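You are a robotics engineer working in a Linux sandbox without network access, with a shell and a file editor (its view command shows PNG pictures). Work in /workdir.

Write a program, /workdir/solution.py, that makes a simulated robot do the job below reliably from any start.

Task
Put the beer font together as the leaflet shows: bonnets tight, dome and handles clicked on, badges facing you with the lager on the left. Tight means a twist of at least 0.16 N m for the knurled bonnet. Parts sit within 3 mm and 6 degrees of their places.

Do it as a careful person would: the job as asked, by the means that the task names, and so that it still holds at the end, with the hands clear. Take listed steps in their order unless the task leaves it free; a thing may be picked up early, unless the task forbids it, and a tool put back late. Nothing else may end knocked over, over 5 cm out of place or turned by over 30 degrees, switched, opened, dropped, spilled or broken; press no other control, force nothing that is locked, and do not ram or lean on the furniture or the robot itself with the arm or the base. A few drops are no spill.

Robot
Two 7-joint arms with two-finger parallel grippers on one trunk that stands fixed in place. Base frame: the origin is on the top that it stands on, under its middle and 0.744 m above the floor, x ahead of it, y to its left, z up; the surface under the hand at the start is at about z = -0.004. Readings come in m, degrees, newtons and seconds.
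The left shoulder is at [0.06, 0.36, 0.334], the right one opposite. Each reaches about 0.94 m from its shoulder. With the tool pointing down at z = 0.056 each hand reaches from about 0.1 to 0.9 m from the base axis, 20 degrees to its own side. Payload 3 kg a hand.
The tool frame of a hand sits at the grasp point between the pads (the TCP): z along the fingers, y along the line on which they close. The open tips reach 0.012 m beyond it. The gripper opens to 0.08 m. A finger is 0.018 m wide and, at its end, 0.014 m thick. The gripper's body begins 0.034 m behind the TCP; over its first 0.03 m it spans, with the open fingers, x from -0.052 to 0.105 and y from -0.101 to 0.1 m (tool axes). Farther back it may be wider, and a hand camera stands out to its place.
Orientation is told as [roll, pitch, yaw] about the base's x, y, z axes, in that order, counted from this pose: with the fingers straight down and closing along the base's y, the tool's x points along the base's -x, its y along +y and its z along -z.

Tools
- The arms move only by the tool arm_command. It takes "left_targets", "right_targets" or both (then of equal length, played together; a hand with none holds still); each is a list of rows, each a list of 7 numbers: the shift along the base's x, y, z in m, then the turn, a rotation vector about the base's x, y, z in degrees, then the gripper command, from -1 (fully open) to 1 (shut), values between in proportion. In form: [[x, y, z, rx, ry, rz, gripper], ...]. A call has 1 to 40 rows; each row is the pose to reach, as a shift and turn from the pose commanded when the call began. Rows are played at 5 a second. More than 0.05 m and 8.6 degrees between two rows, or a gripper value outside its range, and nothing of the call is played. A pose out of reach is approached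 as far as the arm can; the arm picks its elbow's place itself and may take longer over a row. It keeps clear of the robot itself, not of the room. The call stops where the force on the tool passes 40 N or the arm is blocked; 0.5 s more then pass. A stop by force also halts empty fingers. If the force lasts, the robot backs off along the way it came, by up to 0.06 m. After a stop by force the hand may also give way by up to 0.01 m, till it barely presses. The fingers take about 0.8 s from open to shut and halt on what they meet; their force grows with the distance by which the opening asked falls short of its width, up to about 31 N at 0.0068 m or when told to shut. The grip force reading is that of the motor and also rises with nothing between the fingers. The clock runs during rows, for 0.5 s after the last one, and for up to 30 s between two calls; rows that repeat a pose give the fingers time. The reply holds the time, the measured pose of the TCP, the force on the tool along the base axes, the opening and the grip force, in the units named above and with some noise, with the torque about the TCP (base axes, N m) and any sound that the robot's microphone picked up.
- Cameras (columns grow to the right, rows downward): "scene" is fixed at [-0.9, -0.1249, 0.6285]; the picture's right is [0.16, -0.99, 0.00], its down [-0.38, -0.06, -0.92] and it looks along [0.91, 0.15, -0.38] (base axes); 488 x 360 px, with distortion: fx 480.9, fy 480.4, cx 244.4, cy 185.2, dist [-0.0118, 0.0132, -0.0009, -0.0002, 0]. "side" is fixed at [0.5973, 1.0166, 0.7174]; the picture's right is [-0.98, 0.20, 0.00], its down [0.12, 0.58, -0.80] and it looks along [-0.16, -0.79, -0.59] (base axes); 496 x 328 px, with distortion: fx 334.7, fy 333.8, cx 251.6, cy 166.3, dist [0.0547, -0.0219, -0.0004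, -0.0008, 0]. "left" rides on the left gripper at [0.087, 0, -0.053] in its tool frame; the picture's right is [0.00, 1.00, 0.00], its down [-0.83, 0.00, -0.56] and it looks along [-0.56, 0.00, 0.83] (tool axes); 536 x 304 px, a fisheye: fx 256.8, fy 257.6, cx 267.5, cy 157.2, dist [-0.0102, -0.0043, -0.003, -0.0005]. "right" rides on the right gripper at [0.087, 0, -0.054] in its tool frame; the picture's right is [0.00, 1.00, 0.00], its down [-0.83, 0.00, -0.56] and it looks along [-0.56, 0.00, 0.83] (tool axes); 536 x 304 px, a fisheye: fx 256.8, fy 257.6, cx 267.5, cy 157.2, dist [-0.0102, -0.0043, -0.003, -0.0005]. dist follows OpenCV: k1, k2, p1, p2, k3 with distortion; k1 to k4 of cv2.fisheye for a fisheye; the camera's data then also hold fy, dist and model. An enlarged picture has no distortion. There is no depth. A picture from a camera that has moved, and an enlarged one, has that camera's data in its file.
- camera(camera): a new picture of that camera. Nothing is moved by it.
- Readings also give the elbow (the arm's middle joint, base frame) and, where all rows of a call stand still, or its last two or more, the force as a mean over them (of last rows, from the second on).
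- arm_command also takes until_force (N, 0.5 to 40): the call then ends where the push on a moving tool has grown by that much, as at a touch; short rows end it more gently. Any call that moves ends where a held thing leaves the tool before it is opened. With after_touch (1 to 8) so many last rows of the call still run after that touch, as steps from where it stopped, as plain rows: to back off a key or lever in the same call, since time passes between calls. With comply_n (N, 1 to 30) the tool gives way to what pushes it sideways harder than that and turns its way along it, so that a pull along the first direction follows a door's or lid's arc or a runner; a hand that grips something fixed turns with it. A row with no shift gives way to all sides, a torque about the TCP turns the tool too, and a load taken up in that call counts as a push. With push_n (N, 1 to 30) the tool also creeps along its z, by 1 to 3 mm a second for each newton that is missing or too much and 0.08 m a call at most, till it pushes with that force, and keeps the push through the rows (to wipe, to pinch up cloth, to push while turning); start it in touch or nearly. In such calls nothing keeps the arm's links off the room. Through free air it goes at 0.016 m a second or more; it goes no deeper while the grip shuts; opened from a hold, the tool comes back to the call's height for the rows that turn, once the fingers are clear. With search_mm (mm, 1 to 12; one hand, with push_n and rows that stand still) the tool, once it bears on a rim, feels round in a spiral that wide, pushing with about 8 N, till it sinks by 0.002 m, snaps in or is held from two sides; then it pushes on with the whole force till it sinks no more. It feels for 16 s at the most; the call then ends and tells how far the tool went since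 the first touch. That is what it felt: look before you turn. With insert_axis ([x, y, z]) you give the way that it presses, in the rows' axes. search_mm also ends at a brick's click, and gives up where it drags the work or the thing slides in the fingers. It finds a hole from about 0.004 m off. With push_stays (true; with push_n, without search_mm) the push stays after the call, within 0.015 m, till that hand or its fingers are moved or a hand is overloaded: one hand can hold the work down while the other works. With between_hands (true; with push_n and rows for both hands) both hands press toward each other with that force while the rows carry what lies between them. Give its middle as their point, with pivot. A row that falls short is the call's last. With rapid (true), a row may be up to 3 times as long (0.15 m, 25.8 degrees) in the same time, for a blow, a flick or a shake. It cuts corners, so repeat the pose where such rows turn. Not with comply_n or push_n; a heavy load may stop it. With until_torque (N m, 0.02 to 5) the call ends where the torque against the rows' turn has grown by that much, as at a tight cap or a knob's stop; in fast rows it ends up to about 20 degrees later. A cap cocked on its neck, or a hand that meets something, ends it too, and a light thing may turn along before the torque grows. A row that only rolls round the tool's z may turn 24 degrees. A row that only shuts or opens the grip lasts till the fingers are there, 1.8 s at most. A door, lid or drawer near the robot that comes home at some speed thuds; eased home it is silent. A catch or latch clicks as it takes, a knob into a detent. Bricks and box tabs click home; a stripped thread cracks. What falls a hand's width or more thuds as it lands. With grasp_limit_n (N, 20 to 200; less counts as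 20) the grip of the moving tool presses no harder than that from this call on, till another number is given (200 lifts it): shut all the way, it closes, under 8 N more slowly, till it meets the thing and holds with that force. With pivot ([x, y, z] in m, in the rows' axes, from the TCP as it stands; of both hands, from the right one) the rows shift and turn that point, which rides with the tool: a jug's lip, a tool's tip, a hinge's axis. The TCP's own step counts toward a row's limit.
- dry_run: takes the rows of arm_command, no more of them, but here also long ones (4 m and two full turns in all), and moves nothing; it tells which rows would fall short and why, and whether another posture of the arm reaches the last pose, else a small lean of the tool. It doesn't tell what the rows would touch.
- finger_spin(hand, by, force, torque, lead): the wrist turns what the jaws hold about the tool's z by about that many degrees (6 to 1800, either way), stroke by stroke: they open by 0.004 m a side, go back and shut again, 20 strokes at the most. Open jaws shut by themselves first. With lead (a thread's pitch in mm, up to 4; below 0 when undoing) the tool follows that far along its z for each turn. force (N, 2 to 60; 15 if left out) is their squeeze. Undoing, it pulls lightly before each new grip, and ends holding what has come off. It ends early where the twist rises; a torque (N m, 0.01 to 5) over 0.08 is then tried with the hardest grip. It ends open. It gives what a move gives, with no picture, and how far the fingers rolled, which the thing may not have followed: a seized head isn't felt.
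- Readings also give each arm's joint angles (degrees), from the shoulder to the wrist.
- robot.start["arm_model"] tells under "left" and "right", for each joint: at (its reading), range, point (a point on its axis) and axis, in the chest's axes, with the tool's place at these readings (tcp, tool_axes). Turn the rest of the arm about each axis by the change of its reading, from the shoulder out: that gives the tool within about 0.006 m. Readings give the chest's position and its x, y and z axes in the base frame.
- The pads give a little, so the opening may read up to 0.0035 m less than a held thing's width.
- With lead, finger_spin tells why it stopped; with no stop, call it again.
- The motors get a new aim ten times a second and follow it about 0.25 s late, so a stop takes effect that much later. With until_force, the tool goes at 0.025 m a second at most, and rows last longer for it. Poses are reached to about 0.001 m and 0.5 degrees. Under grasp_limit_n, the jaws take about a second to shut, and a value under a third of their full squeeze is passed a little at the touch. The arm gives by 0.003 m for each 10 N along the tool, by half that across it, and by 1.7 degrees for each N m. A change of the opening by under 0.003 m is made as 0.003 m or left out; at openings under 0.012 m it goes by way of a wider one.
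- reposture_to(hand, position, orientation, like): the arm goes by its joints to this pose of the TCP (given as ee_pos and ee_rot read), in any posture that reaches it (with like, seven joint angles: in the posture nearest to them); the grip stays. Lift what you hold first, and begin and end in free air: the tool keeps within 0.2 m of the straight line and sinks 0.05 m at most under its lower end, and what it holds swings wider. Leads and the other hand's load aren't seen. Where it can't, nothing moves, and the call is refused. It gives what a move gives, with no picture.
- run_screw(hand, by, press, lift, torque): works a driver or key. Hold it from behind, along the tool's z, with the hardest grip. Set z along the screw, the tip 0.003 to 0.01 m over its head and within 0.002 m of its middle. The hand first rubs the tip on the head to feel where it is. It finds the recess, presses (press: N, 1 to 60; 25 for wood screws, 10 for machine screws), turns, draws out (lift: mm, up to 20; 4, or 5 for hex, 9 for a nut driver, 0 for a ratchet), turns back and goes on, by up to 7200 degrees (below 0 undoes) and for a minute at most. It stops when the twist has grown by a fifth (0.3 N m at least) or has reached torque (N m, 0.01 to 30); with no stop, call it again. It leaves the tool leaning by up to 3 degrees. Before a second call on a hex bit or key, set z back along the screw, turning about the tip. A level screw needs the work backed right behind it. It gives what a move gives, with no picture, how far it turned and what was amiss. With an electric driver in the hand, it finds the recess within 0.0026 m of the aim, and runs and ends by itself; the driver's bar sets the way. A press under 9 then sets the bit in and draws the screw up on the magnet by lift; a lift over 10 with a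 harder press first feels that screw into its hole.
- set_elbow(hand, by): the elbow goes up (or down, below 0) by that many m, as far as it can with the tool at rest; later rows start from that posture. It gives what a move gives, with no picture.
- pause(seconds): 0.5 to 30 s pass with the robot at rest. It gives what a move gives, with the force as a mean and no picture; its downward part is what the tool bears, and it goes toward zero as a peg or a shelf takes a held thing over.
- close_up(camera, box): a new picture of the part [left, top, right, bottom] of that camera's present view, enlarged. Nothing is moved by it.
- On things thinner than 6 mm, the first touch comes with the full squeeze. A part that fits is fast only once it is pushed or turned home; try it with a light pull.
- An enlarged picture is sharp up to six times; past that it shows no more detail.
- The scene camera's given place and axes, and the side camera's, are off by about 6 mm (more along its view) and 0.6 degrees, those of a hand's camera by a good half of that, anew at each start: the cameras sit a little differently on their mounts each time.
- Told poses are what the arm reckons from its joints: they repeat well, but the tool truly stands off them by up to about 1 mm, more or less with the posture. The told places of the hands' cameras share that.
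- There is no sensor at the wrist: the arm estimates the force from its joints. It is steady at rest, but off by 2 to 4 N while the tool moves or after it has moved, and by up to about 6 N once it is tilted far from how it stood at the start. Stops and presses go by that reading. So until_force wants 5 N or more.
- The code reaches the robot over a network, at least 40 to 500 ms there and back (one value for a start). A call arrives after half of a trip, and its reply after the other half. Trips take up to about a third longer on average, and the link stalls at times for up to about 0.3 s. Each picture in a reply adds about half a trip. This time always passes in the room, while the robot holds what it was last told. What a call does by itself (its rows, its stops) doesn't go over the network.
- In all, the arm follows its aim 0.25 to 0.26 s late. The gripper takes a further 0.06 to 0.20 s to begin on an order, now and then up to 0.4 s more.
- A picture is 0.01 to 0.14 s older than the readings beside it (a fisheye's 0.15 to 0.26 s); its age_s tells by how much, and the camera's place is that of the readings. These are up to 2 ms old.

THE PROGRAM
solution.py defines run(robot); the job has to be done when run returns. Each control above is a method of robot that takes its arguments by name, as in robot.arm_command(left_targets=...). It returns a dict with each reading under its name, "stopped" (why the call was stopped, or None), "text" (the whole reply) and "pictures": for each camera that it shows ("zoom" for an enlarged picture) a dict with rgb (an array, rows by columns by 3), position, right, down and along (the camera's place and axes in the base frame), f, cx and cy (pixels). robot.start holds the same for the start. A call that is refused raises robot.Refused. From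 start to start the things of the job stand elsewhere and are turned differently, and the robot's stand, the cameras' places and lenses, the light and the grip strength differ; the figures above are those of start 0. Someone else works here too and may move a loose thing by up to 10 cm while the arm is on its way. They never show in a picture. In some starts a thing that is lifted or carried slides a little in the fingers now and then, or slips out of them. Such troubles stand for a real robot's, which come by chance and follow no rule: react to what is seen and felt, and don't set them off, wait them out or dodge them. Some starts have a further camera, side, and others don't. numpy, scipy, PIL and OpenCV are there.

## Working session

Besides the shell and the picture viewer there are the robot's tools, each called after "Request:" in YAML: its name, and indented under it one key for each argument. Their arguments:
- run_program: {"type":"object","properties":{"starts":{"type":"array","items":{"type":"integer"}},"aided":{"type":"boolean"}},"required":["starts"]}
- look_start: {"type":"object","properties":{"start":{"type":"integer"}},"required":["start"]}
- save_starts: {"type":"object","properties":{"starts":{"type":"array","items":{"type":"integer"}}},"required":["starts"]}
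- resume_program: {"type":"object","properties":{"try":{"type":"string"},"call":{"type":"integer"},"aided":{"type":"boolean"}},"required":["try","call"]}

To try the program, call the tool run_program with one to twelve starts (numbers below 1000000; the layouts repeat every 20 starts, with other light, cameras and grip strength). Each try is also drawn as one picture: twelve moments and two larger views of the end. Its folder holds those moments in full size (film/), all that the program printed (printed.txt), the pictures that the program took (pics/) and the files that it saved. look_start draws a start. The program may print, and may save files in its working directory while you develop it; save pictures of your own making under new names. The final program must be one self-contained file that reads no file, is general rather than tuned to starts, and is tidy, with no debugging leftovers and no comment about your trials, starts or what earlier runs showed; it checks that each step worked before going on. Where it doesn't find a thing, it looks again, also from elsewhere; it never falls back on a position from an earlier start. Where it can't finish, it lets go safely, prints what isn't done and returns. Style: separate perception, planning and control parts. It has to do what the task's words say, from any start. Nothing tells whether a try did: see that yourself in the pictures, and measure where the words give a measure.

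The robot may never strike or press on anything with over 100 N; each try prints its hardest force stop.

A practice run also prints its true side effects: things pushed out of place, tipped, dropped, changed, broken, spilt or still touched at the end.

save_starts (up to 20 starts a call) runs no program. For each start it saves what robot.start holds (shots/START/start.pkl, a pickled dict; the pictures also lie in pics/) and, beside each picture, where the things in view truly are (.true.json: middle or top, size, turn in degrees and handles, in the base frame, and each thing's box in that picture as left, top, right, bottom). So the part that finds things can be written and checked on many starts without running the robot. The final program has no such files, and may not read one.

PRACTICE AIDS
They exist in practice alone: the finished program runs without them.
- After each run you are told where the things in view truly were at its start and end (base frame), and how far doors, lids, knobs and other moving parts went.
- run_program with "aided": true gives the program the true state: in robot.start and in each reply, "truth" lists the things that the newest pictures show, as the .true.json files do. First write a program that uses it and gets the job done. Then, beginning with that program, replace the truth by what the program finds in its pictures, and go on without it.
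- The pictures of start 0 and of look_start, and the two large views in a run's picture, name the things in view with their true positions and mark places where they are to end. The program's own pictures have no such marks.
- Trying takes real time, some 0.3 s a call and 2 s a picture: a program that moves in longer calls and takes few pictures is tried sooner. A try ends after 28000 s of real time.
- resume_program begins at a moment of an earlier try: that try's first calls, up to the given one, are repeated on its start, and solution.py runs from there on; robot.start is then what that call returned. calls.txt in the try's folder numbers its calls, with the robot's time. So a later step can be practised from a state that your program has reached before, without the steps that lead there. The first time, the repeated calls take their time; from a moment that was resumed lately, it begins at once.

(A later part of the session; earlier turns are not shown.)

```bash
cd /workdir; ls; ls runs* 2>/dev/null | tail -5; cat dev/ev.sh; cat dev/lg.sh; cat dev/dbg.py; wc -l src/*.py
```

```text
dev
pics
runs
shots
solution.py
src
start0
v
026_start14
026_start15
029_start16
029_start17
029_start18
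#!/bin/bash
# short list of events: plans, troubles, weak fits, verdicts
for r in "$@"; do echo "== $r"; W=${W:-150} /workdir/dev/lg.sh $r | awk '/^FIT/{m=$NF; if(m~/^m/ && substr(m,2)+0<0.33) print; next} /^LOAD/{next} /^FASTEN.*True/{next} /^SEEK .* 32 /{next} /^SEEK.* \[\] /{next} /LIKE/&&!/STOP/{next} /finge .*STOP/{next} /until_torque.*STOP/{next} /EXTRA \{.heard/{next} {print}' | sed -E "s/'//g; s/ tilt [0-9]\/[0-9]//; s/\(\[/[/; s/\]\)/]/; s/ ,/,/g"; done
#!/bin/bash
# usage: lg.sh RUN [lo hi] : events only, or all calls between two call numbers
d=$(ls -d /workdir/runs/*$1* | tail -1)
if [ -z "$2" ]; then grep -E "^[A-Z]|EXTRA|LIKE|STOP" $d/log.txt | grep -vE "^STEP|STOP.* uf\)" ; else awk -v lo=$2 -v hi=$3 '/^  #/{n=substr($1,2)+0} n>=lo&&n<=hi' $d/log.txt | grep -v " pause "; fi | sed -E 's/^ +//; s/ +/ /g; s/, /,/g; s/\[ /[/g; s/ \]/]/g; s/t[0-9]+\/[0-9]+ //; s/arm_c //; s/until_force/uf/; s/tool-d //; s/true-belief /T/; s/find_//; s/np.float64//g; s/np.(True|False)_/\1/g; s/array//g' | if [ -z "$M" ]; then sed -E 's/M \[[^]]*\] R \[[^]]*\]//'; else cat; fi | cut -c1-${W:-210}

import pickle, time, os
np.set_printoptions(suppress=True,linewidth=200,precision=2)
class Spy:
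    "logs every call; keeps the pictures' data"
    def __init__(s,robot):
        s.r=robot;s.start=robot.start;s.Refused=robot.Refused;s.n=0;s.f=open('log.txt','w');s.t0=time.time();s.truth=[];s.k=0;s.setbacks=0;s.dump=open('fits.pkl','wb');s.views=open('views.pkl','wb')
    def log(s,*a):
        print(*a,file=s.f,flush=True)
    def __getattr__(s,name):
        def call(**kw):
            side=kw.get('hand') or kw.get('camera') or ('left' if 'left_targets' in kw else 'right' if 'right_targets' in kw else s.__dict__.get('side','left'))
            s.side=side
            brief=' '.join(f'{k}={v}' if not k.endswith('targets') else f'{len(v)}x{np.round(np.array(v[-1][:3])*1e3,1).tolist()}' for k,v in kw.items() if k not in('hand','camera','position','orientation','like','box','seconds'))
            try: o=getattr(s.r,name)(**kw)
            except s.Refused as e:
                s.log('REFUSED',name,side,np.round(kw.get('like',[])),np.round(kw.get('position',[]),3),e);raise
            s.n+=1
            if s.n>1100: raise SystemExit
            if 'time' in o:
                std=('stopped','text','time','pictures','truth','chest position','chest axes')
                extra={k:v for k,v in o.items() if k not in std and not k.startswith(('left_','right_')) and 'joints allow' not in k and not k.startswith('stopped in')}
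                s.log(f"  #{s.n} t{o['time']:.0f}/{time.time()-s.t0:.0f}",name[:5],side[0],brief,np.round(np.array(o[side+'_ee_pos'])*1e3,1).tolist(),'F',o[side+'_force'],'w',round(o[side+'_width']*1e3,1),o[side+'_gripper_force'],np.round(o[side+'_joint angles']).astype(int).tolist() if name=='reposture_to' else '','LIKE '+str(np.round(kw['like'])) if 'like' in kw and np.abs(np.array(kw['like'])-o[side+'_joint angles']).max()>8 else '','M',o[side+'_moment'],'R',o[side+'_ee_rot'],'STOP '+o['stopped'][11:].replace(' hand): the force on the tool changed by as much as was asked',' uf)').replace('; the commanded pose now lies on the row\'s line, as far along as the tool got','') if o['stopped'] else '','EXTRA '+str(extra) if extra else '')
                if name=='finger_spin' or o['stopped'] or 'search_mm' in kw: print(s.n,o['text'],file=open('texts.txt','a'))
            if o.get('truth'): s.truth=o['truth'];print(s.n,o['truth'],file=open('truth.txt','a'))
            return o
        return call
def pack(v):
    return dict(n=v.n,f=v.focal,cx=v.centre[0],cy=v.centre[1],told=v.told,side=v.camera.arm.side,corr=v.camera.correction.copy(),cast=getattr(v.camera,'cast',None),hand=(v.tool,v.opening),more=v.hand)
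def _tile(v,th,others,size=300):
    k=size/max(v.rgb.shape[:2]);im=cv2.resize((255*(v.rgb[...,::-1]/255.)**0.75).astype(np.uint8),None,fx=k,fy=k,interpolation=cv2.INTER_AREA)
    P,_=v.outline(th,v.pixel_size(th.ball()[0])*9,others)
    for u,w in (v.project(P)+.5)*k-.5: cv2.circle(im,(int(u*16),int(w*16)),8,(0,255,0),-1,cv2.LINE_AA,4)
    return im[::-1,::-1]
def _install(S):
    import sys
    G=globals();depth=[0]
    e0=Camera.enlarge
    def enlarge(self,box):
        v=e0(self,box);v.n=S.n;pickle.dump((S.n,cv2.imencode('.jpg',v.rgb,[cv2.IMWRITE_JPEG_QUALITY,95])[1],pack(v)),S.views);S.views.flush();return v
    Camera.enlarge=enlarge
    def wrapfit(name,oi):
        f0=G[name]
        def f(*a,**k):
            depth[0]+=1
            try: r=f0(*a,**k)
            finally: depth[0]-=1
            g,V=a[:2]
            if depth[0]==0 and 0<len(V)<=4 and g.kind!='pads':
                th=r[1] if isinstance(r,tuple) else r;oth=a[oi] if len(a)>oi else k.get('others',());S.k+=1
                R=V[-1].tool[:3,:3];who=sys._getframe(1).f_code.co_name
                c=g.drawn(g.ball()[0]) if g.kind!='font' else g.drawn(V[-1].tool[:3,3])
                S.log(f'FIT{S.k} {who} {g.kind} tool-d',(th.point(c)-g.point(c))@R*1e3,np.degrees(difference(g.pose,th.pose)[3:]@R),f's{th.scale/g.scale:.3f} g{grade(g,V,.0004,oth):.2f}>{grade(th,V,.0004,oth):.2f}',f'm{r[0]:.2f}' if isinstance(r,tuple) else '')
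                cv2.imwrite(f'f{S.k}.jpg',np.hstack([_tile(v,th,oth) for v in V]))
                pickle.dump((S.k,who,g,th,[pack(v) for v in V],list(oth)),S.dump);S.dump.flush()
            return r
        G[name]=f
    wrapfit('fit',4);wrapfit('settle',4)
    for n,i in (('find_in_hand',9),('find_seated',2),('find_from_near',2)):
        if n in G: wrapfit(n,i)
    s0=Scene.seek
    def seek(self,name,views,*a,**k):
        t=time.time();depth[0]+=1
        try: r=s0(self,name,views,*a,**k)
        finally: depth[0]-=1
        S.log('SEEK',name,len(views),[(round(float(m),2),(th.ball()[0]*1e3).round().tolist(),round(float(th.axis[2]),2)) for m,th in r],f'{time.time()-t:.0f}s')
        pickle.dump(([pack(v) for v in views],self),open(f'seek{S.n}_{name[:4]}.pkl','wb'));return r
    Scene.seek=seek
    c0=Planner.choose
    def choose(self,parts,step,*a,**k):
        t=time.time();pickle.dump((self.scene,step),open(f'scene{S.n}.pkl','wb'));r=c0(self,parts,step,*a,**k)
        S.log(f'CHOOSE @{S.n}',step.title,r and (r[1].side,'tilt',round(angle_between(r[2].grip[:3,2],-UP)*np.sign(r[2].grip[2,0]+1e-9)),round(float(r[2].cost),2),round(float(r[3].cost),2),round(float(r[3].opening),3)),f'{time.time()-t:.0f}s');return r
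    Planner.choose=choose
    def after(cls,name,fn):
        f0=getattr(cls,name)
        def f(self,*a,**k):
            r=f0(self,*a,**k);fn(r,self,*a);return r
        setattr(cls,name,f)
    def true(kind,near):
        c=[x for x in S.truth if kind in x['name']]
        return min(c,key=lambda x:length(x['centre']-near)) if c else None
    def cmp(th):
        m=th.point(th.drawn(th.corners()).min(0)/2+th.drawn(th.corners()).max(0)/2);x=true(th.kind,m)
        return '' if not x else f"true-belief {((x['centre']-m)*1e3).round(1)} tilt {x.get('tilt',0)}/{angle_between(th.axis,UP):.0f}"
    after(Fitter,'enter',lambda r,self,arm,step,font,seat:S.log('ENTER',step.title,r,font.drawn(arm.held.origin)-step.seat,cmp(arm.held)))
    after(Fitter,'fasten',lambda r,self,arm,step,*a:S.log('FASTEN',step.title,r))
    after(Handler,'check_load',lambda r,self,arm:S.log('LOAD',cmp(arm.held)))
    after(Fitter,'seen_on_seat',lambda r,self,step,font,views:S.log('SEEN',step.title,r and (step.is_home(font,r),font.drawn(r.origin)-step.seat,cmp(r))))
    after(Planner,'to_regrasp',lambda r,self,part:S.log('MEND',part.kind,r.arm.side,r.hold.cost,r.approach.cost))
    after(Planner,'to_shift',lambda r,self,part,seat:S.log('SHIFT',part.kind,r[0],r[1] and (r[1].arm.side,r[1].hold.cost,r[1].stopover.pose[:3,3].round(3))))
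    i0=Setback.__init__
    def init(self,*a):
        i0(self,*a)
        if not isinstance(self,Refusal): S.log('SETBACK',*a);S.setbacks+=1
        if S.setbacks>G.get('MAX_SETBACKS',9): raise SystemExit
    Setback.__init__=init
    for c in list(G.values()):
        if isinstance(c,type) and c.__module__==Job.__module__ and c.__name__!='Job':
            c.__module__='__main__';setattr(sys.modules['__main__'],c.__name__,c)
    d0=Job.do
    def do(self,step):
        pickle.dump((self.rig.scene,[(a.camera.correction,a.camera.cast,a.parked,a.opening,a.load) for a in self.rig.arms],step.title,S.start0),open(f'state{S.n}.pkl','wb'))
        S.log(f'STEP @{S.n}',step.title)
        if step.title==G.get('STOP_AT'): raise SystemExit
        return d0(self,step)
    Job.do=do
    if 'RESUME' in G:
        scene,arms,title,S.start=pickle.loads(G['RESUME'])
        def prepare(self):
            self.rig.planner.scene=scene;self.fitter=Fitter(self.rig)
            scene.font.solids=font_shape();scene.stand.solids=stand_shape()
            for t in scene.loose+list(scene.fitted.values()): t.solids=KINDS[t.kind].solids
            for a,x in zip(self.rig.arms,arms): a.camera.correction,a.camera.cast,a.parked,a.opening,a.load=x
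            self.steps[:]=self.steps[[s.title for s in self.steps].index(title):];self.rig.arms[0].rest()
        Job.prepare=prepare
    S.start0={k:v for k,v in S.start.items() if k!='truth'}
    S.start0['pictures']={k:dict(p,rgb=np.zeros((*p['rgb'].shape[:2],0),np.uint8)) for k,p in S.start['pictures'].items()}
_run=run
def run(robot):
    S=Spy(robot);_install(S)
    try: _run(S)
    except SystemExit: pass
    99 src/a_head.py
   217 src/b_solids.py
   176 src/c_parts.py
   166 src/d_view.py
   147 src/e_fit.py
   309 src/f_find.py
   105 src/g_kin.py
   201 src/h_space.py
   443 src/i_plan.py
   251 src/m_control.py
    95 src/n_scout.py
   246 src/o_fitter.py
   111 src/p_job.py
  2566 total
```

```bash
cd /workdir; grep -m2 "EXTRA" runs/029_start18/log.txt | cut -c1-600 | sed 's/.*EXTRA/EXTRA/'; grep "EXTRA" runs/029_start18/log.txt | tail -1 | sed 's/.*EXTRA/EXTRA/'; cat src/i_plan.py
```

```text
EXTRA {'the right tool went since the first touch': [0.0005, -0.0019, -0.0004]}
EXTRA {'the right wrist leant on something, up to 22 N': '', 'stops so far': 1}
EXTRA {'stops so far': '7, the hardest at 52 N'}
class Place(NamedTuple):
    """A pose for a part, the height from which it is lowered, and the side that it comes from."""
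    pose: np.ndarray
    height: float = 0.03
    away: np.ndarray = 0.04 * UP


class Step(NamedTuple):
    """One step of the leaflet: a part and its seat in the font's drawing.

    Above the height of mouth the part is in free air; below that of snag it has found its way in.
    """
    title: str
    kind: str
    seat: tuple
    mouth: float
    snag: float

    def place(self, font):
        depth = (self.mouth - self.seat[2]) * font.scale * MM
        if self.kind in ("tray", "grid"):
            return Place(font.frame(*self.seat), depth + 0.02, font.pose[:3, :3] @ (-0.04, 0, 0.03))
        return Place(font.frame(*self.seat), depth + 0.03)

    def has_entered(self, font, part):
        """Whether a part has found its way into the seat."""
        foot = font.drawn(part.origin)
        return (length(foot[:2] - self.seat[:2]) < 4 and foot[2] < self.snag + 1
                and angle_between(part.axis, UP) < 20)

    def is_home(self, font, part):
        """Whether a part sits as it should. A seal need only be in, for the piston seats it."""
        if self.kind == "seal":
            return self.has_entered(font, part)
        seated = part.at(font.frame(*self.seat))
        proud = 0.0035 if self.kind in ("tray", "grid") else 0.0022
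        return (length((part.ball()[0] - seated.ball()[0])[:2]) < 0.003
                and (part.corners() - seated.corners())[:, 2].max() < proud
                and angle_between(part.axis, UP) < 4)


class Hold(NamedTuple):
    """The tool's pose on a part, the part's width there, and how much this is to be avoided.

    With a skew, the tool comes askew by that much, and its pads turn the part as they close.
    """
    grip: np.ndarray
    width: float
    cost: float = 0.0
    skew: np.ndarray = np.eye(4)


class Approach(NamedTuple):
    """Tool poses that lead to a grasp or a place, the posture for the first, and the opening."""
    poses: np.ndarray = None
    posture: np.ndarray = None
    opening: float = 0.0
    cost: float = math.inf


class Plan(NamedTuple):
    """How to take a part. With a stopover, it is to be set down there, not on its seat."""
    part: Thing
    arm: "Arm"
    hold: Hold
    approach: Approach
    stopover: Place = None


FINGER_TIP, WIDEST = 12.0, 0.08
MAKESHIFT = 5.0  # holds that cost this much will do to move a part, but not to fit it


def from_above(floor, tilt, yaw=0, x=0.0, y=0.0, depth=7.0):
    """A grip on an upright part, with the finger tips reaching down to floor (mm)."""
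    angle = math.radians(tilt)
    height = floor + (FINGER_TIP - depth) * math.cos(angle) + PAD_HALF * abs(math.sin(angle))
    return (shift(x * MM, y * MM, height * MM) @ turn("z", yaw) @ turn("y", tilt) @ DOWNWARD
            @ shift(0, 0, -depth * MM))


def from_aside(height, bite, tilt):
    """A grip on a lying part, with the finger tips reaching bite (mm) past its axis."""
    angle = math.radians(tilt)
    back = max(PAD_HALF * (abs(math.sin(angle)) + abs(math.cos(angle))) - bite, 0)
    return (shift(math.copysign(back, tilt) * MM, 0, height * MM) @ turn("y", tilt) @ DOWNWARD
            @ shift(0, 0, -PAD_MIDDLE * MM))


def either_way(*values):
    return sorted({sign * value for value in values for sign in (1, -1)})


def slant(tilt):
    """How much a tilt is to be avoided. One below zero also flattens the camera's view."""
    return tilt if tilt > 0 else -2 * tilt


def tray_holds(size):
    for tilt, way in lattice((0, 15, -15, 30, 45), (90, -90)):
        yield Hold(from_above(8.5 * size, tilt, way, 43.7 * size), 2.7, slant(tilt) / 30)
        yield Hold(from_above(6 * size, tilt, way + 90, 0, 85.4 * size), 9.3,
                   1.2 + slant(tilt) / 40)


def grid_holds():
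    for tilt, yaw in lattice((0, 10, -10, 18, -18, 28, 40, 50), range(0, 180, 15)):
        yield Hold(from_above(5.5, tilt, yaw), 16, slant(tilt) / 25)


def badge_holds(size):
    tilts = (0, 15, -15, 30, -30, 45, 60)
    for tilt, yaw, along in lattice(tilts, (90, -90), either_way(0, 13)):
        yield Hold(from_above(58 * size - 20, tilt, yaw, 0, along), 8,
                   slant(tilt) / 50 + abs(along) / 20)
    for tilt, yaw in lattice(tilts, (0, 180)):
        yield Hold(from_above(58 * size - 13, tilt, yaw), 52, 1 + slant(tilt) / 50)


def rod_holds(size, top, reach, middle, bite, width):
    """Holds on a piston or a handle, which may stand or lie."""
    for tilt in (0, 15, -15, 30, -30, 45):
        yield Hold(from_above(top * size - reach, tilt), width, slant(tilt) / 25)
    for tilt, along in lattice(either_way(45, 60, 75, 90, 105), either_way(0, 0.15)):
        yield Hold(from_aside((middle + along * top) * size, bite * size, tilt), width,
                   2 + abs(abs(tilt) - 75) / 100 + 4 * abs(along))
    for tilt, skew, along in lattice(either_way(50, 70, 90, 110, 130), either_way(0, 20, 40),
                                     (0.3, 0.5, 0.75)):
        height, angle = along * top * size, math.radians(abs(skew))
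        yield Hold(from_aside(height, 4.5, tilt),
                   (width + 3 + 2 * PAD_HALF * math.sin(angle)) / math.cos(angle),
                   MAKESHIFT + abs(abs(tilt) - 90) / 60 + 2 * angle + abs(along - 0.5),
                   shift(0, 0, height * MM) @ turn("x", skew) @ shift(0, 0, -height * MM))
    for floor, yaw, aside in lattice((-4, -1, 1), (0, 180), either_way(0, 3, 6)):
        endwise = shift(0, 0, top * size * MM / 2) @ turn("x", 90) @ from_above(floor, 0, yaw, aside)
        yield Hold(endwise, top, MAKESHIFT + 2.5 + floor / 4 + abs(aside) / 10)


def ring_holds(size, floor, width):
    """Holds on a seal, a bonnet or the dome."""
    for tilt in (0, 10, -10, 20, -20, 30):
        yield Hold(from_above(floor * size, tilt), width, (abs(tilt) + slant(tilt)) / 16)
    for tilt in (-30, 40, 50, 60):
        yield Hold(from_above(floor * size - 2, tilt, depth=PAD_MIDDLE), width,
                   MAKESHIFT + abs(tilt) / 50)


def holds(part):
    """The ways to hold a part, but for those that its symmetry adds. The best come first."""
    size = part.scale
    drawn = {"tray": tray_holds(size), "grid": grid_holds(),
             "lager badge": badge_holds(size), "cider badge": badge_holds(size),
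             "piston": rod_holds(size, 50, 15, 38, 4.8, 12),
             "handle": rod_holds(size, 72, 24, 44, 8, 24),
             "seal": ring_holds(size, 3.5, 15.4), "bonnet": ring_holds(size, 5, 34),
             "dome": ring_holds(size, 9.5, 52)}[part.kind]
    return sorted((hold._replace(width=hold.width * size * MM) for hold in drawn),
                  key=lambda hold: hold.cost)


def present_hold(arm):
    return Hold(inverse(arm.load.pose), arm.width + 0.0015)


def on_level(part):
    """A part as it would rest on a bare top, over the origin."""
    return resting(part.kind, KINDS[part.kind].rests[int(is_lying(part))], part.scale)[0]


def tool_poses(part, hold):
    """The tool's poses for a hold, one for each turn that leaves the part as it is."""
    if is_round(part):
        step = 5 if is_lying(part) else 10
    else:
        step = 360 if part.kind.endswith("badge") else 180
    turns = np.array([turn("z", yaw) for yaw in range(0, 360, step)])
    return part.pose @ turns @ hold.skew @ hold.grip


def clears_table(part, hold):
    """Whether a hold leaves the hand above a bare top on which the part rests."""
    hand = np.vstack([finger_points(hold.width, 0.1), body_points(0.3)])
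    return carried(tool_poses(part, hold), hand)[..., 2].min(1).max() > 0.001


def off_the_feet(part):
    """A small shift that takes a part away from the foot of an arm, if it lies against one."""
    away = ((part.surface(0.005)[:, None] - FEET * MM) * [1, 1, 0]).reshape(-1, 3)
    nearest = away[length(away).argmin()]
    return unit(nearest) * np.clip(0.105 - length(nearest), 0, 0.012)


def way_to_grasp(grasp, part, aside, short):
    """Two poses to look from, the grasp, and two that lead out."""
    far, near, rise, back = (0.046, 0.03, 0.006, 0.03) if short else (0.086, 0.036, 0.035, 0.04)
    lifted = shift(aside + max(rise, 0.02 * part.kind.endswith("badge")) * UP) @ grasp
    return np.array([grasp @ shift(0, 0, -far), grasp @ shift(0, 0, -near), grasp, lifted,
                     lifted @ shift(0, 0, -back)])


def way_to_place(seated, place, short):
    """Two poses to look from, the one at the place, and two that lead out."""
    above, clear = shift(0, 0, place.height) @ seated, seated @ shift(0, 0, -0.035)
    away = shift(place.away * (0.2 if short else 1))
    aside = shift(0, 0.03 * (seated[2, 2] > -0.6), 0)  # a level hand's load hides the place
    return np.array([away @ above @ aside, above, seated, clear, away @ clear])


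class Planner:
    """Chooses arms, holds and ways that keep clear of the scene."""

    SPARE_OPENINGS = ((0.014, 0), (0.008, 0.5), (0.004, 1.5))

    def __init__(self, scene, arms):
        self.scene, self.arms = scene, arms
        self.failures = []
        self.berth = Thing("berth", berth_shape(), np.eye(4))

    def obstacles(self, without=None):
        return [*self.scene.things(without), self.berth]

    def space(self, arm, opening=None, load=None, without=None):
        others = [other.obstacle() for other in self.arms if other is not arm]
        return Space(arm.kinematics, self.obstacles(without) + others, self.scene.table,
                     opening or arm.width, load)

    def shun(self, arm, approach):
        """Makes approaches like one that has failed less welcome."""
        self.failures.append((arm, approach.poses[2]))

    def misgivings(self, arm, tools):
        return sum(2.5 * (length(tools[:, :3, 3] - pose[:3, 3]) < 0.03)
                   * np.exp(-((tools - pose)[:, :3, :3] ** 2).sum((1, 2)) / 0.3)
                   for failed, pose in self.failures if failed is arm)

    def approaches(self, arm, part, grips, way, thorough, without):
        """For each hold on a part, the easiest approach that follows the way."""
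        best = [Approach()] * len(grips)
        if not grips:
            return best
        tools = np.array([tool_poses(part, hold) for hold in grips])
        widths = np.array([hold.width for hold in grips])
        space = self.space(arm, without=without)
        owners, turns = np.nonzero((tools[..., 2, 2] < 0.3) & (np.abs(tools[..., 2, 1]) < 0.55))
        tools = tools[owners, turns]
        free = space.gap(carried(tools, body_points(0.03))) > 0.003
        tools, owners = tools[free], owners[free]
        for short, dislike in ((False, 0), (True, 1.2)):
            rows = np.flatnonzero([best[owner].cost > dislike + 1.5 for owner in owners])
            ways = np.reshape([way(tool, short=short) for tool in tools[rows]], (-1, 5, 4, 4))
            openings, costs = self.ease_of_hand(arm, space, ways, widths[owners[rows]], part)
            rows, ways, openings, costs = (values[np.isfinite(costs)]
                                           for values in (rows, ways, openings, costs))
            postures, strain = space.reach(ways, thorough)
            for owner, *approach in zip(owners[rows], ways, postures, openings,
                                        costs + strain + dislike):
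                best[owner] = min(best[owner], Approach(*approach), key=lambda one: one.cost)
        return best

    def ease_of_hand(self, arm, space, ways, widths, part):
        """For each way: the best opening, and a cost for little room and for a blocked view."""
        openings, costs = np.zeros(len(ways)), np.full(len(ways), np.inf)
        for width, (spare, dislike) in itertools.product(set(widths), self.SPARE_OPENINGS):
            rows = np.flatnonzero((widths == width) & (costs > dislike) & (width + spare <= WIDEST))
            found = dislike + space.tightness(ways[rows][:, (2, 1, 3)],
                                              finger_points(width + spare, 0.005), 0.0008, 0.002,
                                              table=False)
            openings[rows[found < costs[rows]]] = width + spare
            costs[rows] = np.minimum(costs[rows], found)
        rows = np.isfinite(costs)
        eyes = (ways[rows, 1] @ arm.camera.mount)[:, :3, 3]
        sight = np.linspace(eyes, part.ball()[0], 24, axis=1)[:, :-5]
        costs[rows] += (space.tightness(ways[rows], body_points(0.014), 0.003, 0.01)
                        + 1.5 * (space.gap(sight, table=False) < 0.002)
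                        + self.misgivings(arm, ways[rows, 2]))
        return openings, costs

    def to_grasp(self, arm, part, grips, thorough=False, pose=None):
        there = part if pose is None else part.at(pose)
        way = functools.partial(way_to_grasp, part=there, aside=off_the_feet(there))
        return self.approaches(arm, there, grips, way, thorough, part)

    def to_place(self, arm, part, grips, place, thorough=False):
        return self.approaches(arm, part.at(place.pose), grips,
                               functools.partial(way_to_place, place=place), thorough, part)

    def to_fit(self, parts, place, thorough):
        """The cost and plan of the easiest way to take one of the parts straight to a place."""
        lowest, plan = math.inf, None
        every = [hold for hold in holds(parts[0]) if hold.cost < MAKESHIFT]
        for first, last in ((0, 1), (1, 6), (6, 36), (36, None)):
            for arm, part in itertools.product(self.arms, parts):
                grips = [hold for hold in every[first:last] if hold.cost + 0.3 < lowest]
                pairs = [(hold, grasp) for hold, grasp
                         in zip(grips, self.to_grasp(arm, part, grips, thorough))
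                         if hold.cost + grasp.cost < lowest]
                seats = self.to_place(arm, part, [hold for hold, _ in pairs], place, thorough)
                for (hold, grasp), seat in zip(pairs, seats):
                    cost = hold.cost + grasp.cost + seat.cost + 0.4 * arm.parked
                    if cost < lowest:
                        lowest, plan = cost, Plan(part, arm, hold, grasp)
        return lowest, plan

    def to_regrasp(self, part):
        """The easiest plan to take hold of a part where it sits, from above if that can be."""
        every, plan = [hold for hold in holds(part) if hold.cost < MAKESHIFT], None
        for grips, thorough in ((every[:12], False), (every, True)):
            plans = [Plan(part, arm, hold, approach) for arm in self.arms
                     for hold, approach in zip(grips, self.to_grasp(arm, part, grips, thorough))]
            plan = min(plans, key=lambda plan: (3 * plan.hold.cost + plan.approach.cost
                                                + 0.4 * plan.arm.parked))
            if plan.approach.cost < math.inf:
                break
        return plan

    def free_spots(self, part, seat):
        """Poses in which the part might rest on the open table, the roomiest and nearest first."""
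        scene, level, found, chosen = self.scene, on_level(part), [], []
        obstacles = [*self.obstacles(part), part.at(seat.pose)]
        spots = scene.within(lattice(np.arange(0.1, 0.66, 0.03), span(0.54, 0.03), [scene.table]))
        for yaw in range(0, 360 if is_lying(level) else 1 if is_round(level) else 180, 30):
            turned = level.at(turn("z", yaw) @ level.pose)
            points = (spots[:, None] + turned.surface(0.03)).reshape(-1, 3)
            room = np.min([other.distance(points).reshape(len(spots), -1).min(1)
                           for other in obstacles], 0)
            costs = 0.02 / np.clip(room, 0.001, 0.08) + length(spots - part.origin)
            found += [(costs[index], shift(spots[index]) @ turned.pose)
                      for index in np.flatnonzero(room > 0.018)]
        for _, pose in sorted(found, key=lambda pair: pair[0]):
            if all(length(difference(pose, other) * np.repeat([1, 0.1], 3)) > 0.08
                   for other in chosen):
                chosen.append(pose)
                yield pose

    def best_holds(self, part, grips, find):
        """For each arm, its few best holds, each with its cost and approach."""
        return {arm: sorted(((hold.cost + approach.cost, hold, approach) for hold, approach
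                             in zip(grips, find(arm, part, grips, thorough=True))
                             if approach.cost < math.inf), key=lambda entry: entry[0])[:3]
                for arm in self.arms}

    def to_shift(self, part, seat):
        """The cost and plan of the easiest way to set a part down where it can be taken well."""
        grips = [hold for hold in holds(part) if clears_table(on_level(part), hold)]
        takes = self.best_holds(part, grips, self.to_grasp)
        if not any(takes.values()):
            return math.inf, None
        seats = self.best_holds(part, [hold for hold in grips if hold.cost < MAKESHIFT],
                                functools.partial(self.to_place, place=seat))
        lowest, plan, usable = math.inf, None, 0
        for pose in itertools.islice(self.free_spots(part, seat), 60):
            onward = math.inf
            for arm, entries in seats.items():
                grasps = self.to_grasp(arm, part, [hold for _, hold, _ in entries], pose=pose)
                onward = min([onward, *(e[0] + grasp.cost for e, grasp in zip(entries, grasps))])
            for arm, entries in takes.items():
                entries = [entry for entry in entries if entry[0] + onward < lowest]
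                downs = self.to_place(arm, part, [Hold(*e[1][:2]) for e in entries], Place(pose))
                for (cost, hold, grasp), down in zip(entries, downs):
                    if cost + down.cost + onward < lowest - 0.2:
                        lowest = cost + down.cost + onward
                        plan = Plan(part, arm, hold, grasp, Place(pose))
            usable += plan is not None
            if usable > 10:
                break
        return lowest + 1.5, plan

    def choose(self, parts, step):
        """The plan for the next move toward a step, or None."""
        seat = step.place(self.scene.font)
        cost, plan = self.to_fit(parts, seat, False)
        if cost > 4:
            cost, plan = self.to_fit(parts, seat, True)
        for part in parts:
            if cost > 5.5:
                cost, plan = min((cost, plan), self.to_shift(part, seat), key=lambda pair: pair[0])
        return plan

    def adjusted(self, plan, seen):
        """A plan's approach, moved to where its part is now seen; None if that won't do."""
        approach, tools = plan.approach, tool_poses(seen, plan.hold)
        steps = np.array([difference(approach.poses[2], tool) for tool in tools])
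        changes = length(steps * np.repeat([1, 0.03], 3))
        ways = tools[:, None] @ inverse(approach.poses[2]) @ approach.poses
        near = np.flatnonzero(changes < 0.02)
        space = self.space(plan.arm, without=seen)
        openings, costs = self.ease_of_hand(plan.arm, space, ways[near],
                                            np.full(len(near), plan.hold.width), seen)
        costs += 100 * changes[near] + space.follow(ways[near][:, 1:],
                                                    np.tile(plan.arm.posture, (len(near), 1)))[1]
        if np.isfinite(costs).any():
            return approach._replace(poses=ways[near[costs.argmin()]],
                                     opening=openings[costs.argmin()])
        return approach._replace(poses=ways[changes.argmin()]) if changes.min() < 0.003 else None

    def to_set_down(self, arm, wanted, seat):
        """The place and approach for an arm's load: the wanted place, or else any that is free."""
        part = arm.load.at(wanted.pose)
        others = map(Place, itertools.islice(self.free_spots(part, seat), 60))
        for place in itertools.chain([wanted], others):
            approach = self.to_place(arm, part, [present_hold(arm)], place, place is wanted)[0]
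            if approach.cost < math.inf:
                break
        return place, approach

    def to_view(self, arm, target, distance, direction=UP):
        """A posture from which the arm's camera sees a point from about that direction."""
        slants = [(0, 0), *lattice((15, 30, 45), range(0, 360, 45))]
        poses, dislikes = [], []
        for (slant, bearing), yaw, pitch in itertools.product(slants, range(0, 360, 30), (0, 25)):
            outward = (turn("z", bearing) @ turn("y", slant))[:3, 2]
            pose = turn("z", yaw) @ turn("y", pitch) @ DOWNWARD
            camera = pose @ arm.camera.mount
            off_axis = angle_between(-outward, camera[:3, :3] @ (0, -0.15, 1))
            if off_axis < 14:
                poses.append(shift(target + distance * outward - camera[:3, 3]) @ pose)
                dislikes.append(angle_between(outward, direction) / 20 + off_axis / 40)
        space, poses = self.space(arm), np.array(poses)
        free = space.tool_gap(poses) > 0.02
        postures, costs = space.reach(poses[free, None])
        costs += np.array(dislikes)[free]
        return postures[costs.argmin()] if np.isfinite(costs).any() else None

    def to_survey(self, arm):
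        """Postures from which the arm's camera overlooks its half of the table."""
        sign, poses = SIDES[arm.side], []
        for x, y, yaw in ((0.38, 0.48, 10), (0.5, 0.22, -15), (0.36, 0.04, -50), (0.17, 0.12, -65)):
            pose = turn("z", yaw * sign) @ turn("y", 25) @ DOWNWARD
            poses.append(shift((x, y * sign, 0.53) - (pose @ arm.camera.mount)[:3, 3]) @ pose)
        postures, costs = self.space(arm).reach(np.array(poses)[:, None])
        return postures[np.isfinite(costs)]


class UnknownScene:
    """Stands in for the scene until it has been seen: nothing on the table is this tall."""

    table = 0.29

    @staticmethod
    def things(without=None):
        return [Thing("stand", stand_shape(), np.eye(4))]
```

```bash
cd /workdir; cat src/o_fitter.py src/p_job.py
```

```text
class Handler:
    """Takes parts up and sets them down. Its forces are in newtons."""

    TOUCH, BUMP = 7, 12
    GENTLE, UNLIMITED = 20, 200

    def __init__(self, rig):
        self.rig, self.planner, self.scene = rig, rig.planner, rig.scene

    @contextlib.contextmanager
    def visit(self, arm, approach):
        """Brings an arm to the start of an approach, and back out if something there goes wrong."""
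        if approach.cost == math.inf:
            raise Setback(f"the {arm.side} arm has no room")
        if not arm.load and arm.opening != approach.opening:
            arm.set_opening(approach.opening)
        arrived = False
        try:
            self.rig.go(arm, approach.posture)
            arrived = True
            yield
        except Obstruction:
            self.planner.shun(arm, approach)
            raise
        finally:
            reach = length(approach.poses[1, :3, 3] - approach.poses[2, :3, 3])
            if arrived and length(arm.pose[:3, 3] - approach.poses[2, :3, 3]) < reach - 0.005:
                arm.push(approach.poses[1], 0.05)

    def look_in(self, arm, approach, balls):
        """Views of balls in the room, taken from two places on the way in."""
        views = []
        for pose in approach.poses[:2]:
            arm.move(pose, force=self.BUMP)
            for view in arm.camera.views_of(balls):
                view.hand += [arm.held] if arm.load else []
                views.append(view)
        return views

    def inspect(self, plan):
        """Looks closely at a plan's part, and returns it as it is seen."""
        scene, part = self.scene, plan.part
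        views = self.look_in(plan.arm, plan.approach, framing(part, 0.01))
        score, seen = find_from_near(part, views, scene.near(part, views))
        scene.loose.remove(part)
        if score < 0.22:
            scene.disprove(part)
            raise Setback(f"the {part.kind} is not where it was")
        scene.loose.append(seen)
        return seen

    def take(self, plan):
        arm = plan.arm
        with self.visit(arm, plan.approach):
            seen = self.inspect(plan)
            approach = self.grasp(plan, seen)
            self.scene.loose.remove(seen)
            for pose in approach.poses[3:]:
                arm.move(pose, 0.05)
        self.check_load(arm)

    def grasp(self, plan, part):
        """Closes the fingers on a part as it was just seen. Returns the approach that it took."""
        arm, hold, approach = plan.arm, plan.hold, self.planner.adjusted(plan, part)
        if approach is None:
            raise Setback(f"the {part.kind} lies otherwise than it seemed")
        near, grasp = approach.poses[1:3]
        if approach.opening != arm.opening:
            arm.set_opening(approach.opening)
        arm.move(near, within=0.001)
        if arm.push(grasp, 0.025, self.TOUCH):
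            arm.lower(-0.001, 0.025)
        if arm.miss(grasp) > 0.003:
            raise Obstruction("the fingers meet something")
        slack = apply(inverse(arm.pose), grasp[:3, 3]) * [1, 0, 1]
        arm.set_opening(0.0, grasp_limit_n=self.GENTLE if part.kind == "seal" else self.UNLIMITED)
        least = 0.3 if hold.cost >= MAKESHIFT or part.kind == "seal" else 0.85
        if not max(least * hold.width - 0.0015, 0.001) < arm.width < 1.1 * hold.width + 0.0015:
            arm.set_opening(approach.opening)
            raise Obstruction(f"the fingers did not close on the {part.kind}")
        arm.load = part.at(shift(slack) @ inverse(hold.grip))
        arm.source = Place(shift(off_the_feet(part)) @ part.pose)
        return approach

    def check_load(self, arm):
        """Looks at how the load sits in the fingers, and notes where it was lost if it is gone."""
        views = arm.camera.views_of(framing(arm.held, 0.008))
        if arm.width < 0.001:
            self.scene.mislaid.append(arm.held)
            arm.load = None
            raise Setback(f"the {self.scene.mislaid[-1].kind} has slipped out of the fingers")
        score, seen = find_in_hand(arm.held, views)
        if score > 0.2:
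            arm.load = arm.load.at(inverse(views[0].tool) @ seen.pose)

    def let_go(self, arm, approach):
        """Opens the fingers, and returns the two poses that lead out."""
        arm.load = None
        arm.set_opening(approach.opening)
        return shift(arm.pose[:3, 3] - approach.poses[2, :3, 3]) @ approach.poses[3:]

    def set_down(self, arm, wanted, seat):
        """Sets the load down at the wanted place, or else where there is room."""
        place, approach = self.planner.to_set_down(arm, wanted, seat)
        with self.visit(arm, approach):
            arm.move(approach.poses[1], force=self.BUMP)
            self.check_load(arm)
            part = arm.load.at(place.pose)
            lowest, floor = (thing.surface(0.01)[:, 2].min() for thing in (arm.held, part))
            arm.lower(lowest - floor + (0.0005 if part.kind == "seal" else 0.006), 0.015,
                      self.TOUCH)
            self.scene.loose.append(part)
            for pose in self.let_go(arm, approach):
                arm.move(pose, 0.05)

    def put_back(self, arm, seat):
        """Empties a hand: where its load came from, else where there is room, else right below."""
        for _ in range(3):
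            with contextlib.suppress(Setback):
                if arm.load:
                    self.check_load(arm)
                    self.set_down(arm, arm.source, seat)
        if arm.load:
            above = arm.aim
            arm.lower(above[2, 3] - self.scene.table, 0.025, self.TOUCH)
            self.scene.mislaid.append(arm.held)
            arm.load = None
            arm.set_opening(arm.width + 0.012)
            arm.push(above, 0.05)


class Fitter(Handler):
    """Puts parts on their seats and makes them fast."""

    FIRM = 30
    TIGHT = 0.3  # N m; the leaflet's 0.16 with a margin for the error of the reading
    FASTENED = ("piston", "bonnet", "dome", "handle")

    def install(self, arm, step):
        """Puts the load on its seat. Says whether it is then felt and seen to be home."""
        approach = self.planner.to_place(arm, arm.load, [present_hold(arm)],
                                         step.place(self.scene.font), thorough=True)[0]
        with self.visit(arm, approach):
            font = self.sight_seat(arm, step, approach)
            seat = approach.poses[2] @ arm.load.pose
            seat[:3, 3] = font.point(step.seat)
            arm.heard = ""
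            if not any(self.enter(arm, step, font, seat) for _ in range(2)):
                raise Obstruction(f"the {step.title} does not go in")
            self.scene.fitted[step] = arm.load.at(seat)
            return self.secure(arm, step, font, approach)

    def mend(self, step):
        """Looks again at a part that may not be home, and fastens it anew if it is in its seat."""
        scene, part = self.scene, self.scene.fitted[step]
        plan = self.planner.to_regrasp(part)
        with self.visit(plan.arm, plan.approach):
            views = self.look_in(plan.arm, plan.approach, framing(part, 0.025))
            font = scene.font_near(step.seat, views)
            seen = self.seen_on_seat(step, font, views)
            if seen and step.is_home(font, seen) and step.kind != "bonnet":
                return True
            if seen and step.has_entered(font, seen) and step.kind in self.FASTENED:
                scene.fitted[step] = part.at(shift(seen.ball()[0] - part.ball()[0]) @ part.pose)
                return self.secure(plan.arm, step, font, self.grasp(plan, scene.fitted[step]))
        del scene.fitted[step]
        (scene.loose if seen else scene.mislaid).append(seen or part)
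        raise Setback(f"the {step.title} is not in its place")

    def sight_seat(self, arm, step, approach):
        seated = arm.load.at(self.scene.font.frame(*step.seat))
        height = self.scene.font.point(0, 0, (step.mouth + step.snag) / 2)[2]
        balls = [((*middle[:2], height), radius) for middle, radius in framing(seated, 0.015)]
        return self.scene.font_near(step.seat, self.look_in(arm, approach, balls))

    def seen_on_seat(self, step, font, views):
        """The step's part as the views show it at its seat, or None."""
        part = self.scene.fitted[step].at(font.frame(*step.seat))
        others = [font, *(thing for other, thing in self.scene.fitted.items() if other != step)]
        score, seen = find_seated(part, views, others)
        if score > (0.35 if step.kind == "seal" else 0.18):
            return seen
        return part if step.kind == "seal" and shows_seal(views, font, step.seat) else None

    def enter(self, arm, step, font, seat):
        """Lowers the load into its seat, feeling for the way if need be. Says if it went in."""
        self.check_load(arm)
        seated = seat @ inverse(arm.load.pose)
        hover = shift(((step.mouth - step.seat[2]) * font.scale + 4) * MM * UP) @ seated
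        arm.move(hover, force=self.BUMP)
        if step.kind == "seal":
            arm.push(seated, 0.01, self.TOUCH)
            return True
        force = self.FIRM if step.kind == "piston" else self.TOUCH
        for feel in (False, True):
            if feel:
                arm.play(np.zeros((3, 6)), push_n=10, search_mm=4, insert_axis=[0, 0, -1])
            arm.lower(arm.aim[2, 3] - seated[2, 3] + 0.012, 0.012, force)
            if font.drawn(arm.held.origin)[2] < step.snag + (1 if feel else 0):
                return True
        arm.move(shift(0.02 * UP) @ hover, 0.03)
        return False

    def secure(self, arm, step, font, approach):
        """Fastens a seated load and withdraws. Says whether it is felt and seen to be home."""
        try:
            fast = self.fasten(arm, step, font)
        finally:
            way_out = self.let_go(arm, approach)
        views = []
        for pose in way_out:
            arm.move(pose, 0.05)
            views += arm.camera.views_of(framing(self.scene.fitted[step], 0.012))
        seen = self.seen_on_seat(step, font, views)
        return fast and seen is not None and step.is_home(font, seen)

    def fasten(self, arm, step, font):
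        """Screws, presses or clicks the load home. Says if it was felt or heard to get there."""
        if step.kind == "bonnet":
            aside = length((arm.pose[:3, 3] - font.point(step.seat))[:2])
            return aside < 0.002 and angle_between(arm.pose[:3, 2], -UP) < 2.5 and self.screw(arm)
        if step.kind in self.FASTENED:
            arm.lower(arm.aim[2, 3] - arm.pose[2, 3], 0.02)
            arm.lower(0.02, 0.008, self.FIRM)
        elif step.kind != "seal":
            play = (font.point(step.seat) - arm.held.origin) * [1, 1, 0]
            arm.push(shift(0.6 * play + 0.001 * UP) @ arm.aim, 0.005)
        return step.kind not in ("dome", "handle") or "snap" in arm.heard

    def screw(self, arm):
        """Runs the bonnet down, then twists it once more to measure that it is tight."""
        start, posture = arm.pose, arm.posture
        for _ in range(3):
            if arm.call("finger_spin", hand=arm.side, by=1800, force=15, torque=self.TIGHT,
                        lead=1.5):
                break
        arm.opening = arm.width
        grasp = shift((arm.pose[2, 3] - start[2, 3]) * UP) @ start
        halfway = arm.kinematics.tool((posture + arm.posture) / 2)[0]
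        for degrees in (-math.degrees(difference(start, halfway)[5]), -20, -10):
            arm.move(grasp @ turn("z", degrees))
        arm.set_opening(0.0)
        twist = np.radians(np.outer(np.arange(1, 31), [0, 0, 0, 0, 0, -0.7]))
        return "torque" in (arm.play(twist, until_torque=self.TIGHT) or "")


def leaflet_steps():
    steps = [Step("drip tray", "tray", (TRAY_X, 0, 6.4), 11, 8.4),
             Step("drip grid", "grid", (TRAY_X, 0, 23), 31, 24.3)]
    for side, sign in SIDES.items():
        steps += [Step(f"{side} {kind}", kind, (TAP_X, sign * TAP_Y, height), mouth, snag)
                  for kind, height, mouth, snag in (("seal", TAP_TOP - 3, TAP_TOP, TAP_TOP),
                                                    ("piston", 195, 219, 204),
                                                    ("bonnet", 202.8, 245, 216))]
    steps.append(Step("dome", "dome", (0, 0, 227.3), COLUMN_TOP, 231.8))
    steps += [Step(kind, kind, (0, SIDES[side] * TAP_Y, 211), SLOT_TOP, 215)
              for kind, side in (("lager badge", "left"), ("cider badge", "right"))]
    steps += [Step(f"{side} handle", "handle", (TAP_X, sign * TAP_Y, 228), 245, 238)
              for side, sign in SIDES.items()]
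    return steps


class Job:
    """Works through the leaflet."""

    ATTEMPTS, DOUBTS = 14, 4

    def __init__(self, robot):
        self.rig = Rig(robot)
        self.scout = Scout(self.rig)
        self.steps, self.done = leaflet_steps(), []
        self.fitter = None

    def prepare(self):
        self.scout.take_stock([step.kind for step in self.steps])
        self.fitter = Fitter(self.rig)

    def seat_of(self, part):
        scene = self.rig.scene
        steps = [step for step in self.steps if step.kind == part.kind]
        return min(steps, key=lambda step: step in scene.fitted).place(scene.font)

    def parts_for(self, step):
        """The loose parts that would do for a step. Whatever is missing is looked for first."""
        scene = self.rig.scene
        while scene.mislaid:
            part = scene.mislaid.pop()
            self.scout.find(part.kind, part.ball()[0])
        if all(part.kind != step.kind for part in scene.loose):
            self.scout.find(step.kind)
        parts = [part for part in scene.loose if part.kind == step.kind]
        if not parts:
            raise Impasse(f"no {step.kind} is to be found")
        return parts

    def plans_for(self, step, parts):
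        """Plans to clear the seat, to move the step's part, and to make room around that part."""
        scene, planner = self.rig.scene, self.rig.planner
        for other in scene.beside(parts[0].at(step.place(scene.font).pose), 0.006):
            yield planner.to_shift(other, self.seat_of(other))[1]
        yield planner.choose(parts, step)
        for other in scene.beside(parts[0], 0.06):
            yield planner.to_shift(other, self.seat_of(other))[1]

    def attempt(self, step):
        """Moves one part, or mends the step's own. Says whether the step is done by that."""
        scene, fitter = self.rig.scene, self.fitter
        if step in scene.fitted:
            return fitter.mend(step)
        parts = self.parts_for(step)
        plan = next(filter(None, self.plans_for(step, parts)), None)
        if plan is None:
            scene.loose.remove(parts[0])
            scene.disprove(parts[0])
            raise Setback(f"the {step.kind} is out of reach where it seems to be")
        seat = self.seat_of(plan.part)
        try:
            fitter.take(plan)
            if plan.stopover is None:
                return fitter.install(plan.arm, step)
            fitter.set_down(plan.arm, plan.stopover, seat)
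            return False
        finally:
            fitter.put_back(plan.arm, seat)

    def do(self, step):
        """Works at a step. Says whether it is done; if not, its part is at least on the seat."""
        doubts = 0
        for _ in range(self.ATTEMPTS):
            try:
                if self.attempt(step):
                    return True
            except Setback as setback:
                print(f"{step.title}: {setback}")
            doubts += step in self.rig.scene.fitted
            if doubts == self.DOUBTS:
                return False
        raise Impasse(f"the {step.title} has failed too often")

    def run(self):
        try:
            self.prepare()
            for step in self.steps:
                if self.do(step):
                    self.done.append(step)
                    print(f"{step.title}: done")
        except (Impasse, Setback) as reason:
            print(f"Stopped: {reason}.")
        for arm in self.rig.arms:
            with contextlib.suppress(Setback):
                self.rig.park(arm)
        undone = [step.title for step in self.steps if step not in self.done]
        print("Not done: " + ", ".join(undone) if undone else "The font is put together.")


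def run(robot):
    Job(robot).run()
```

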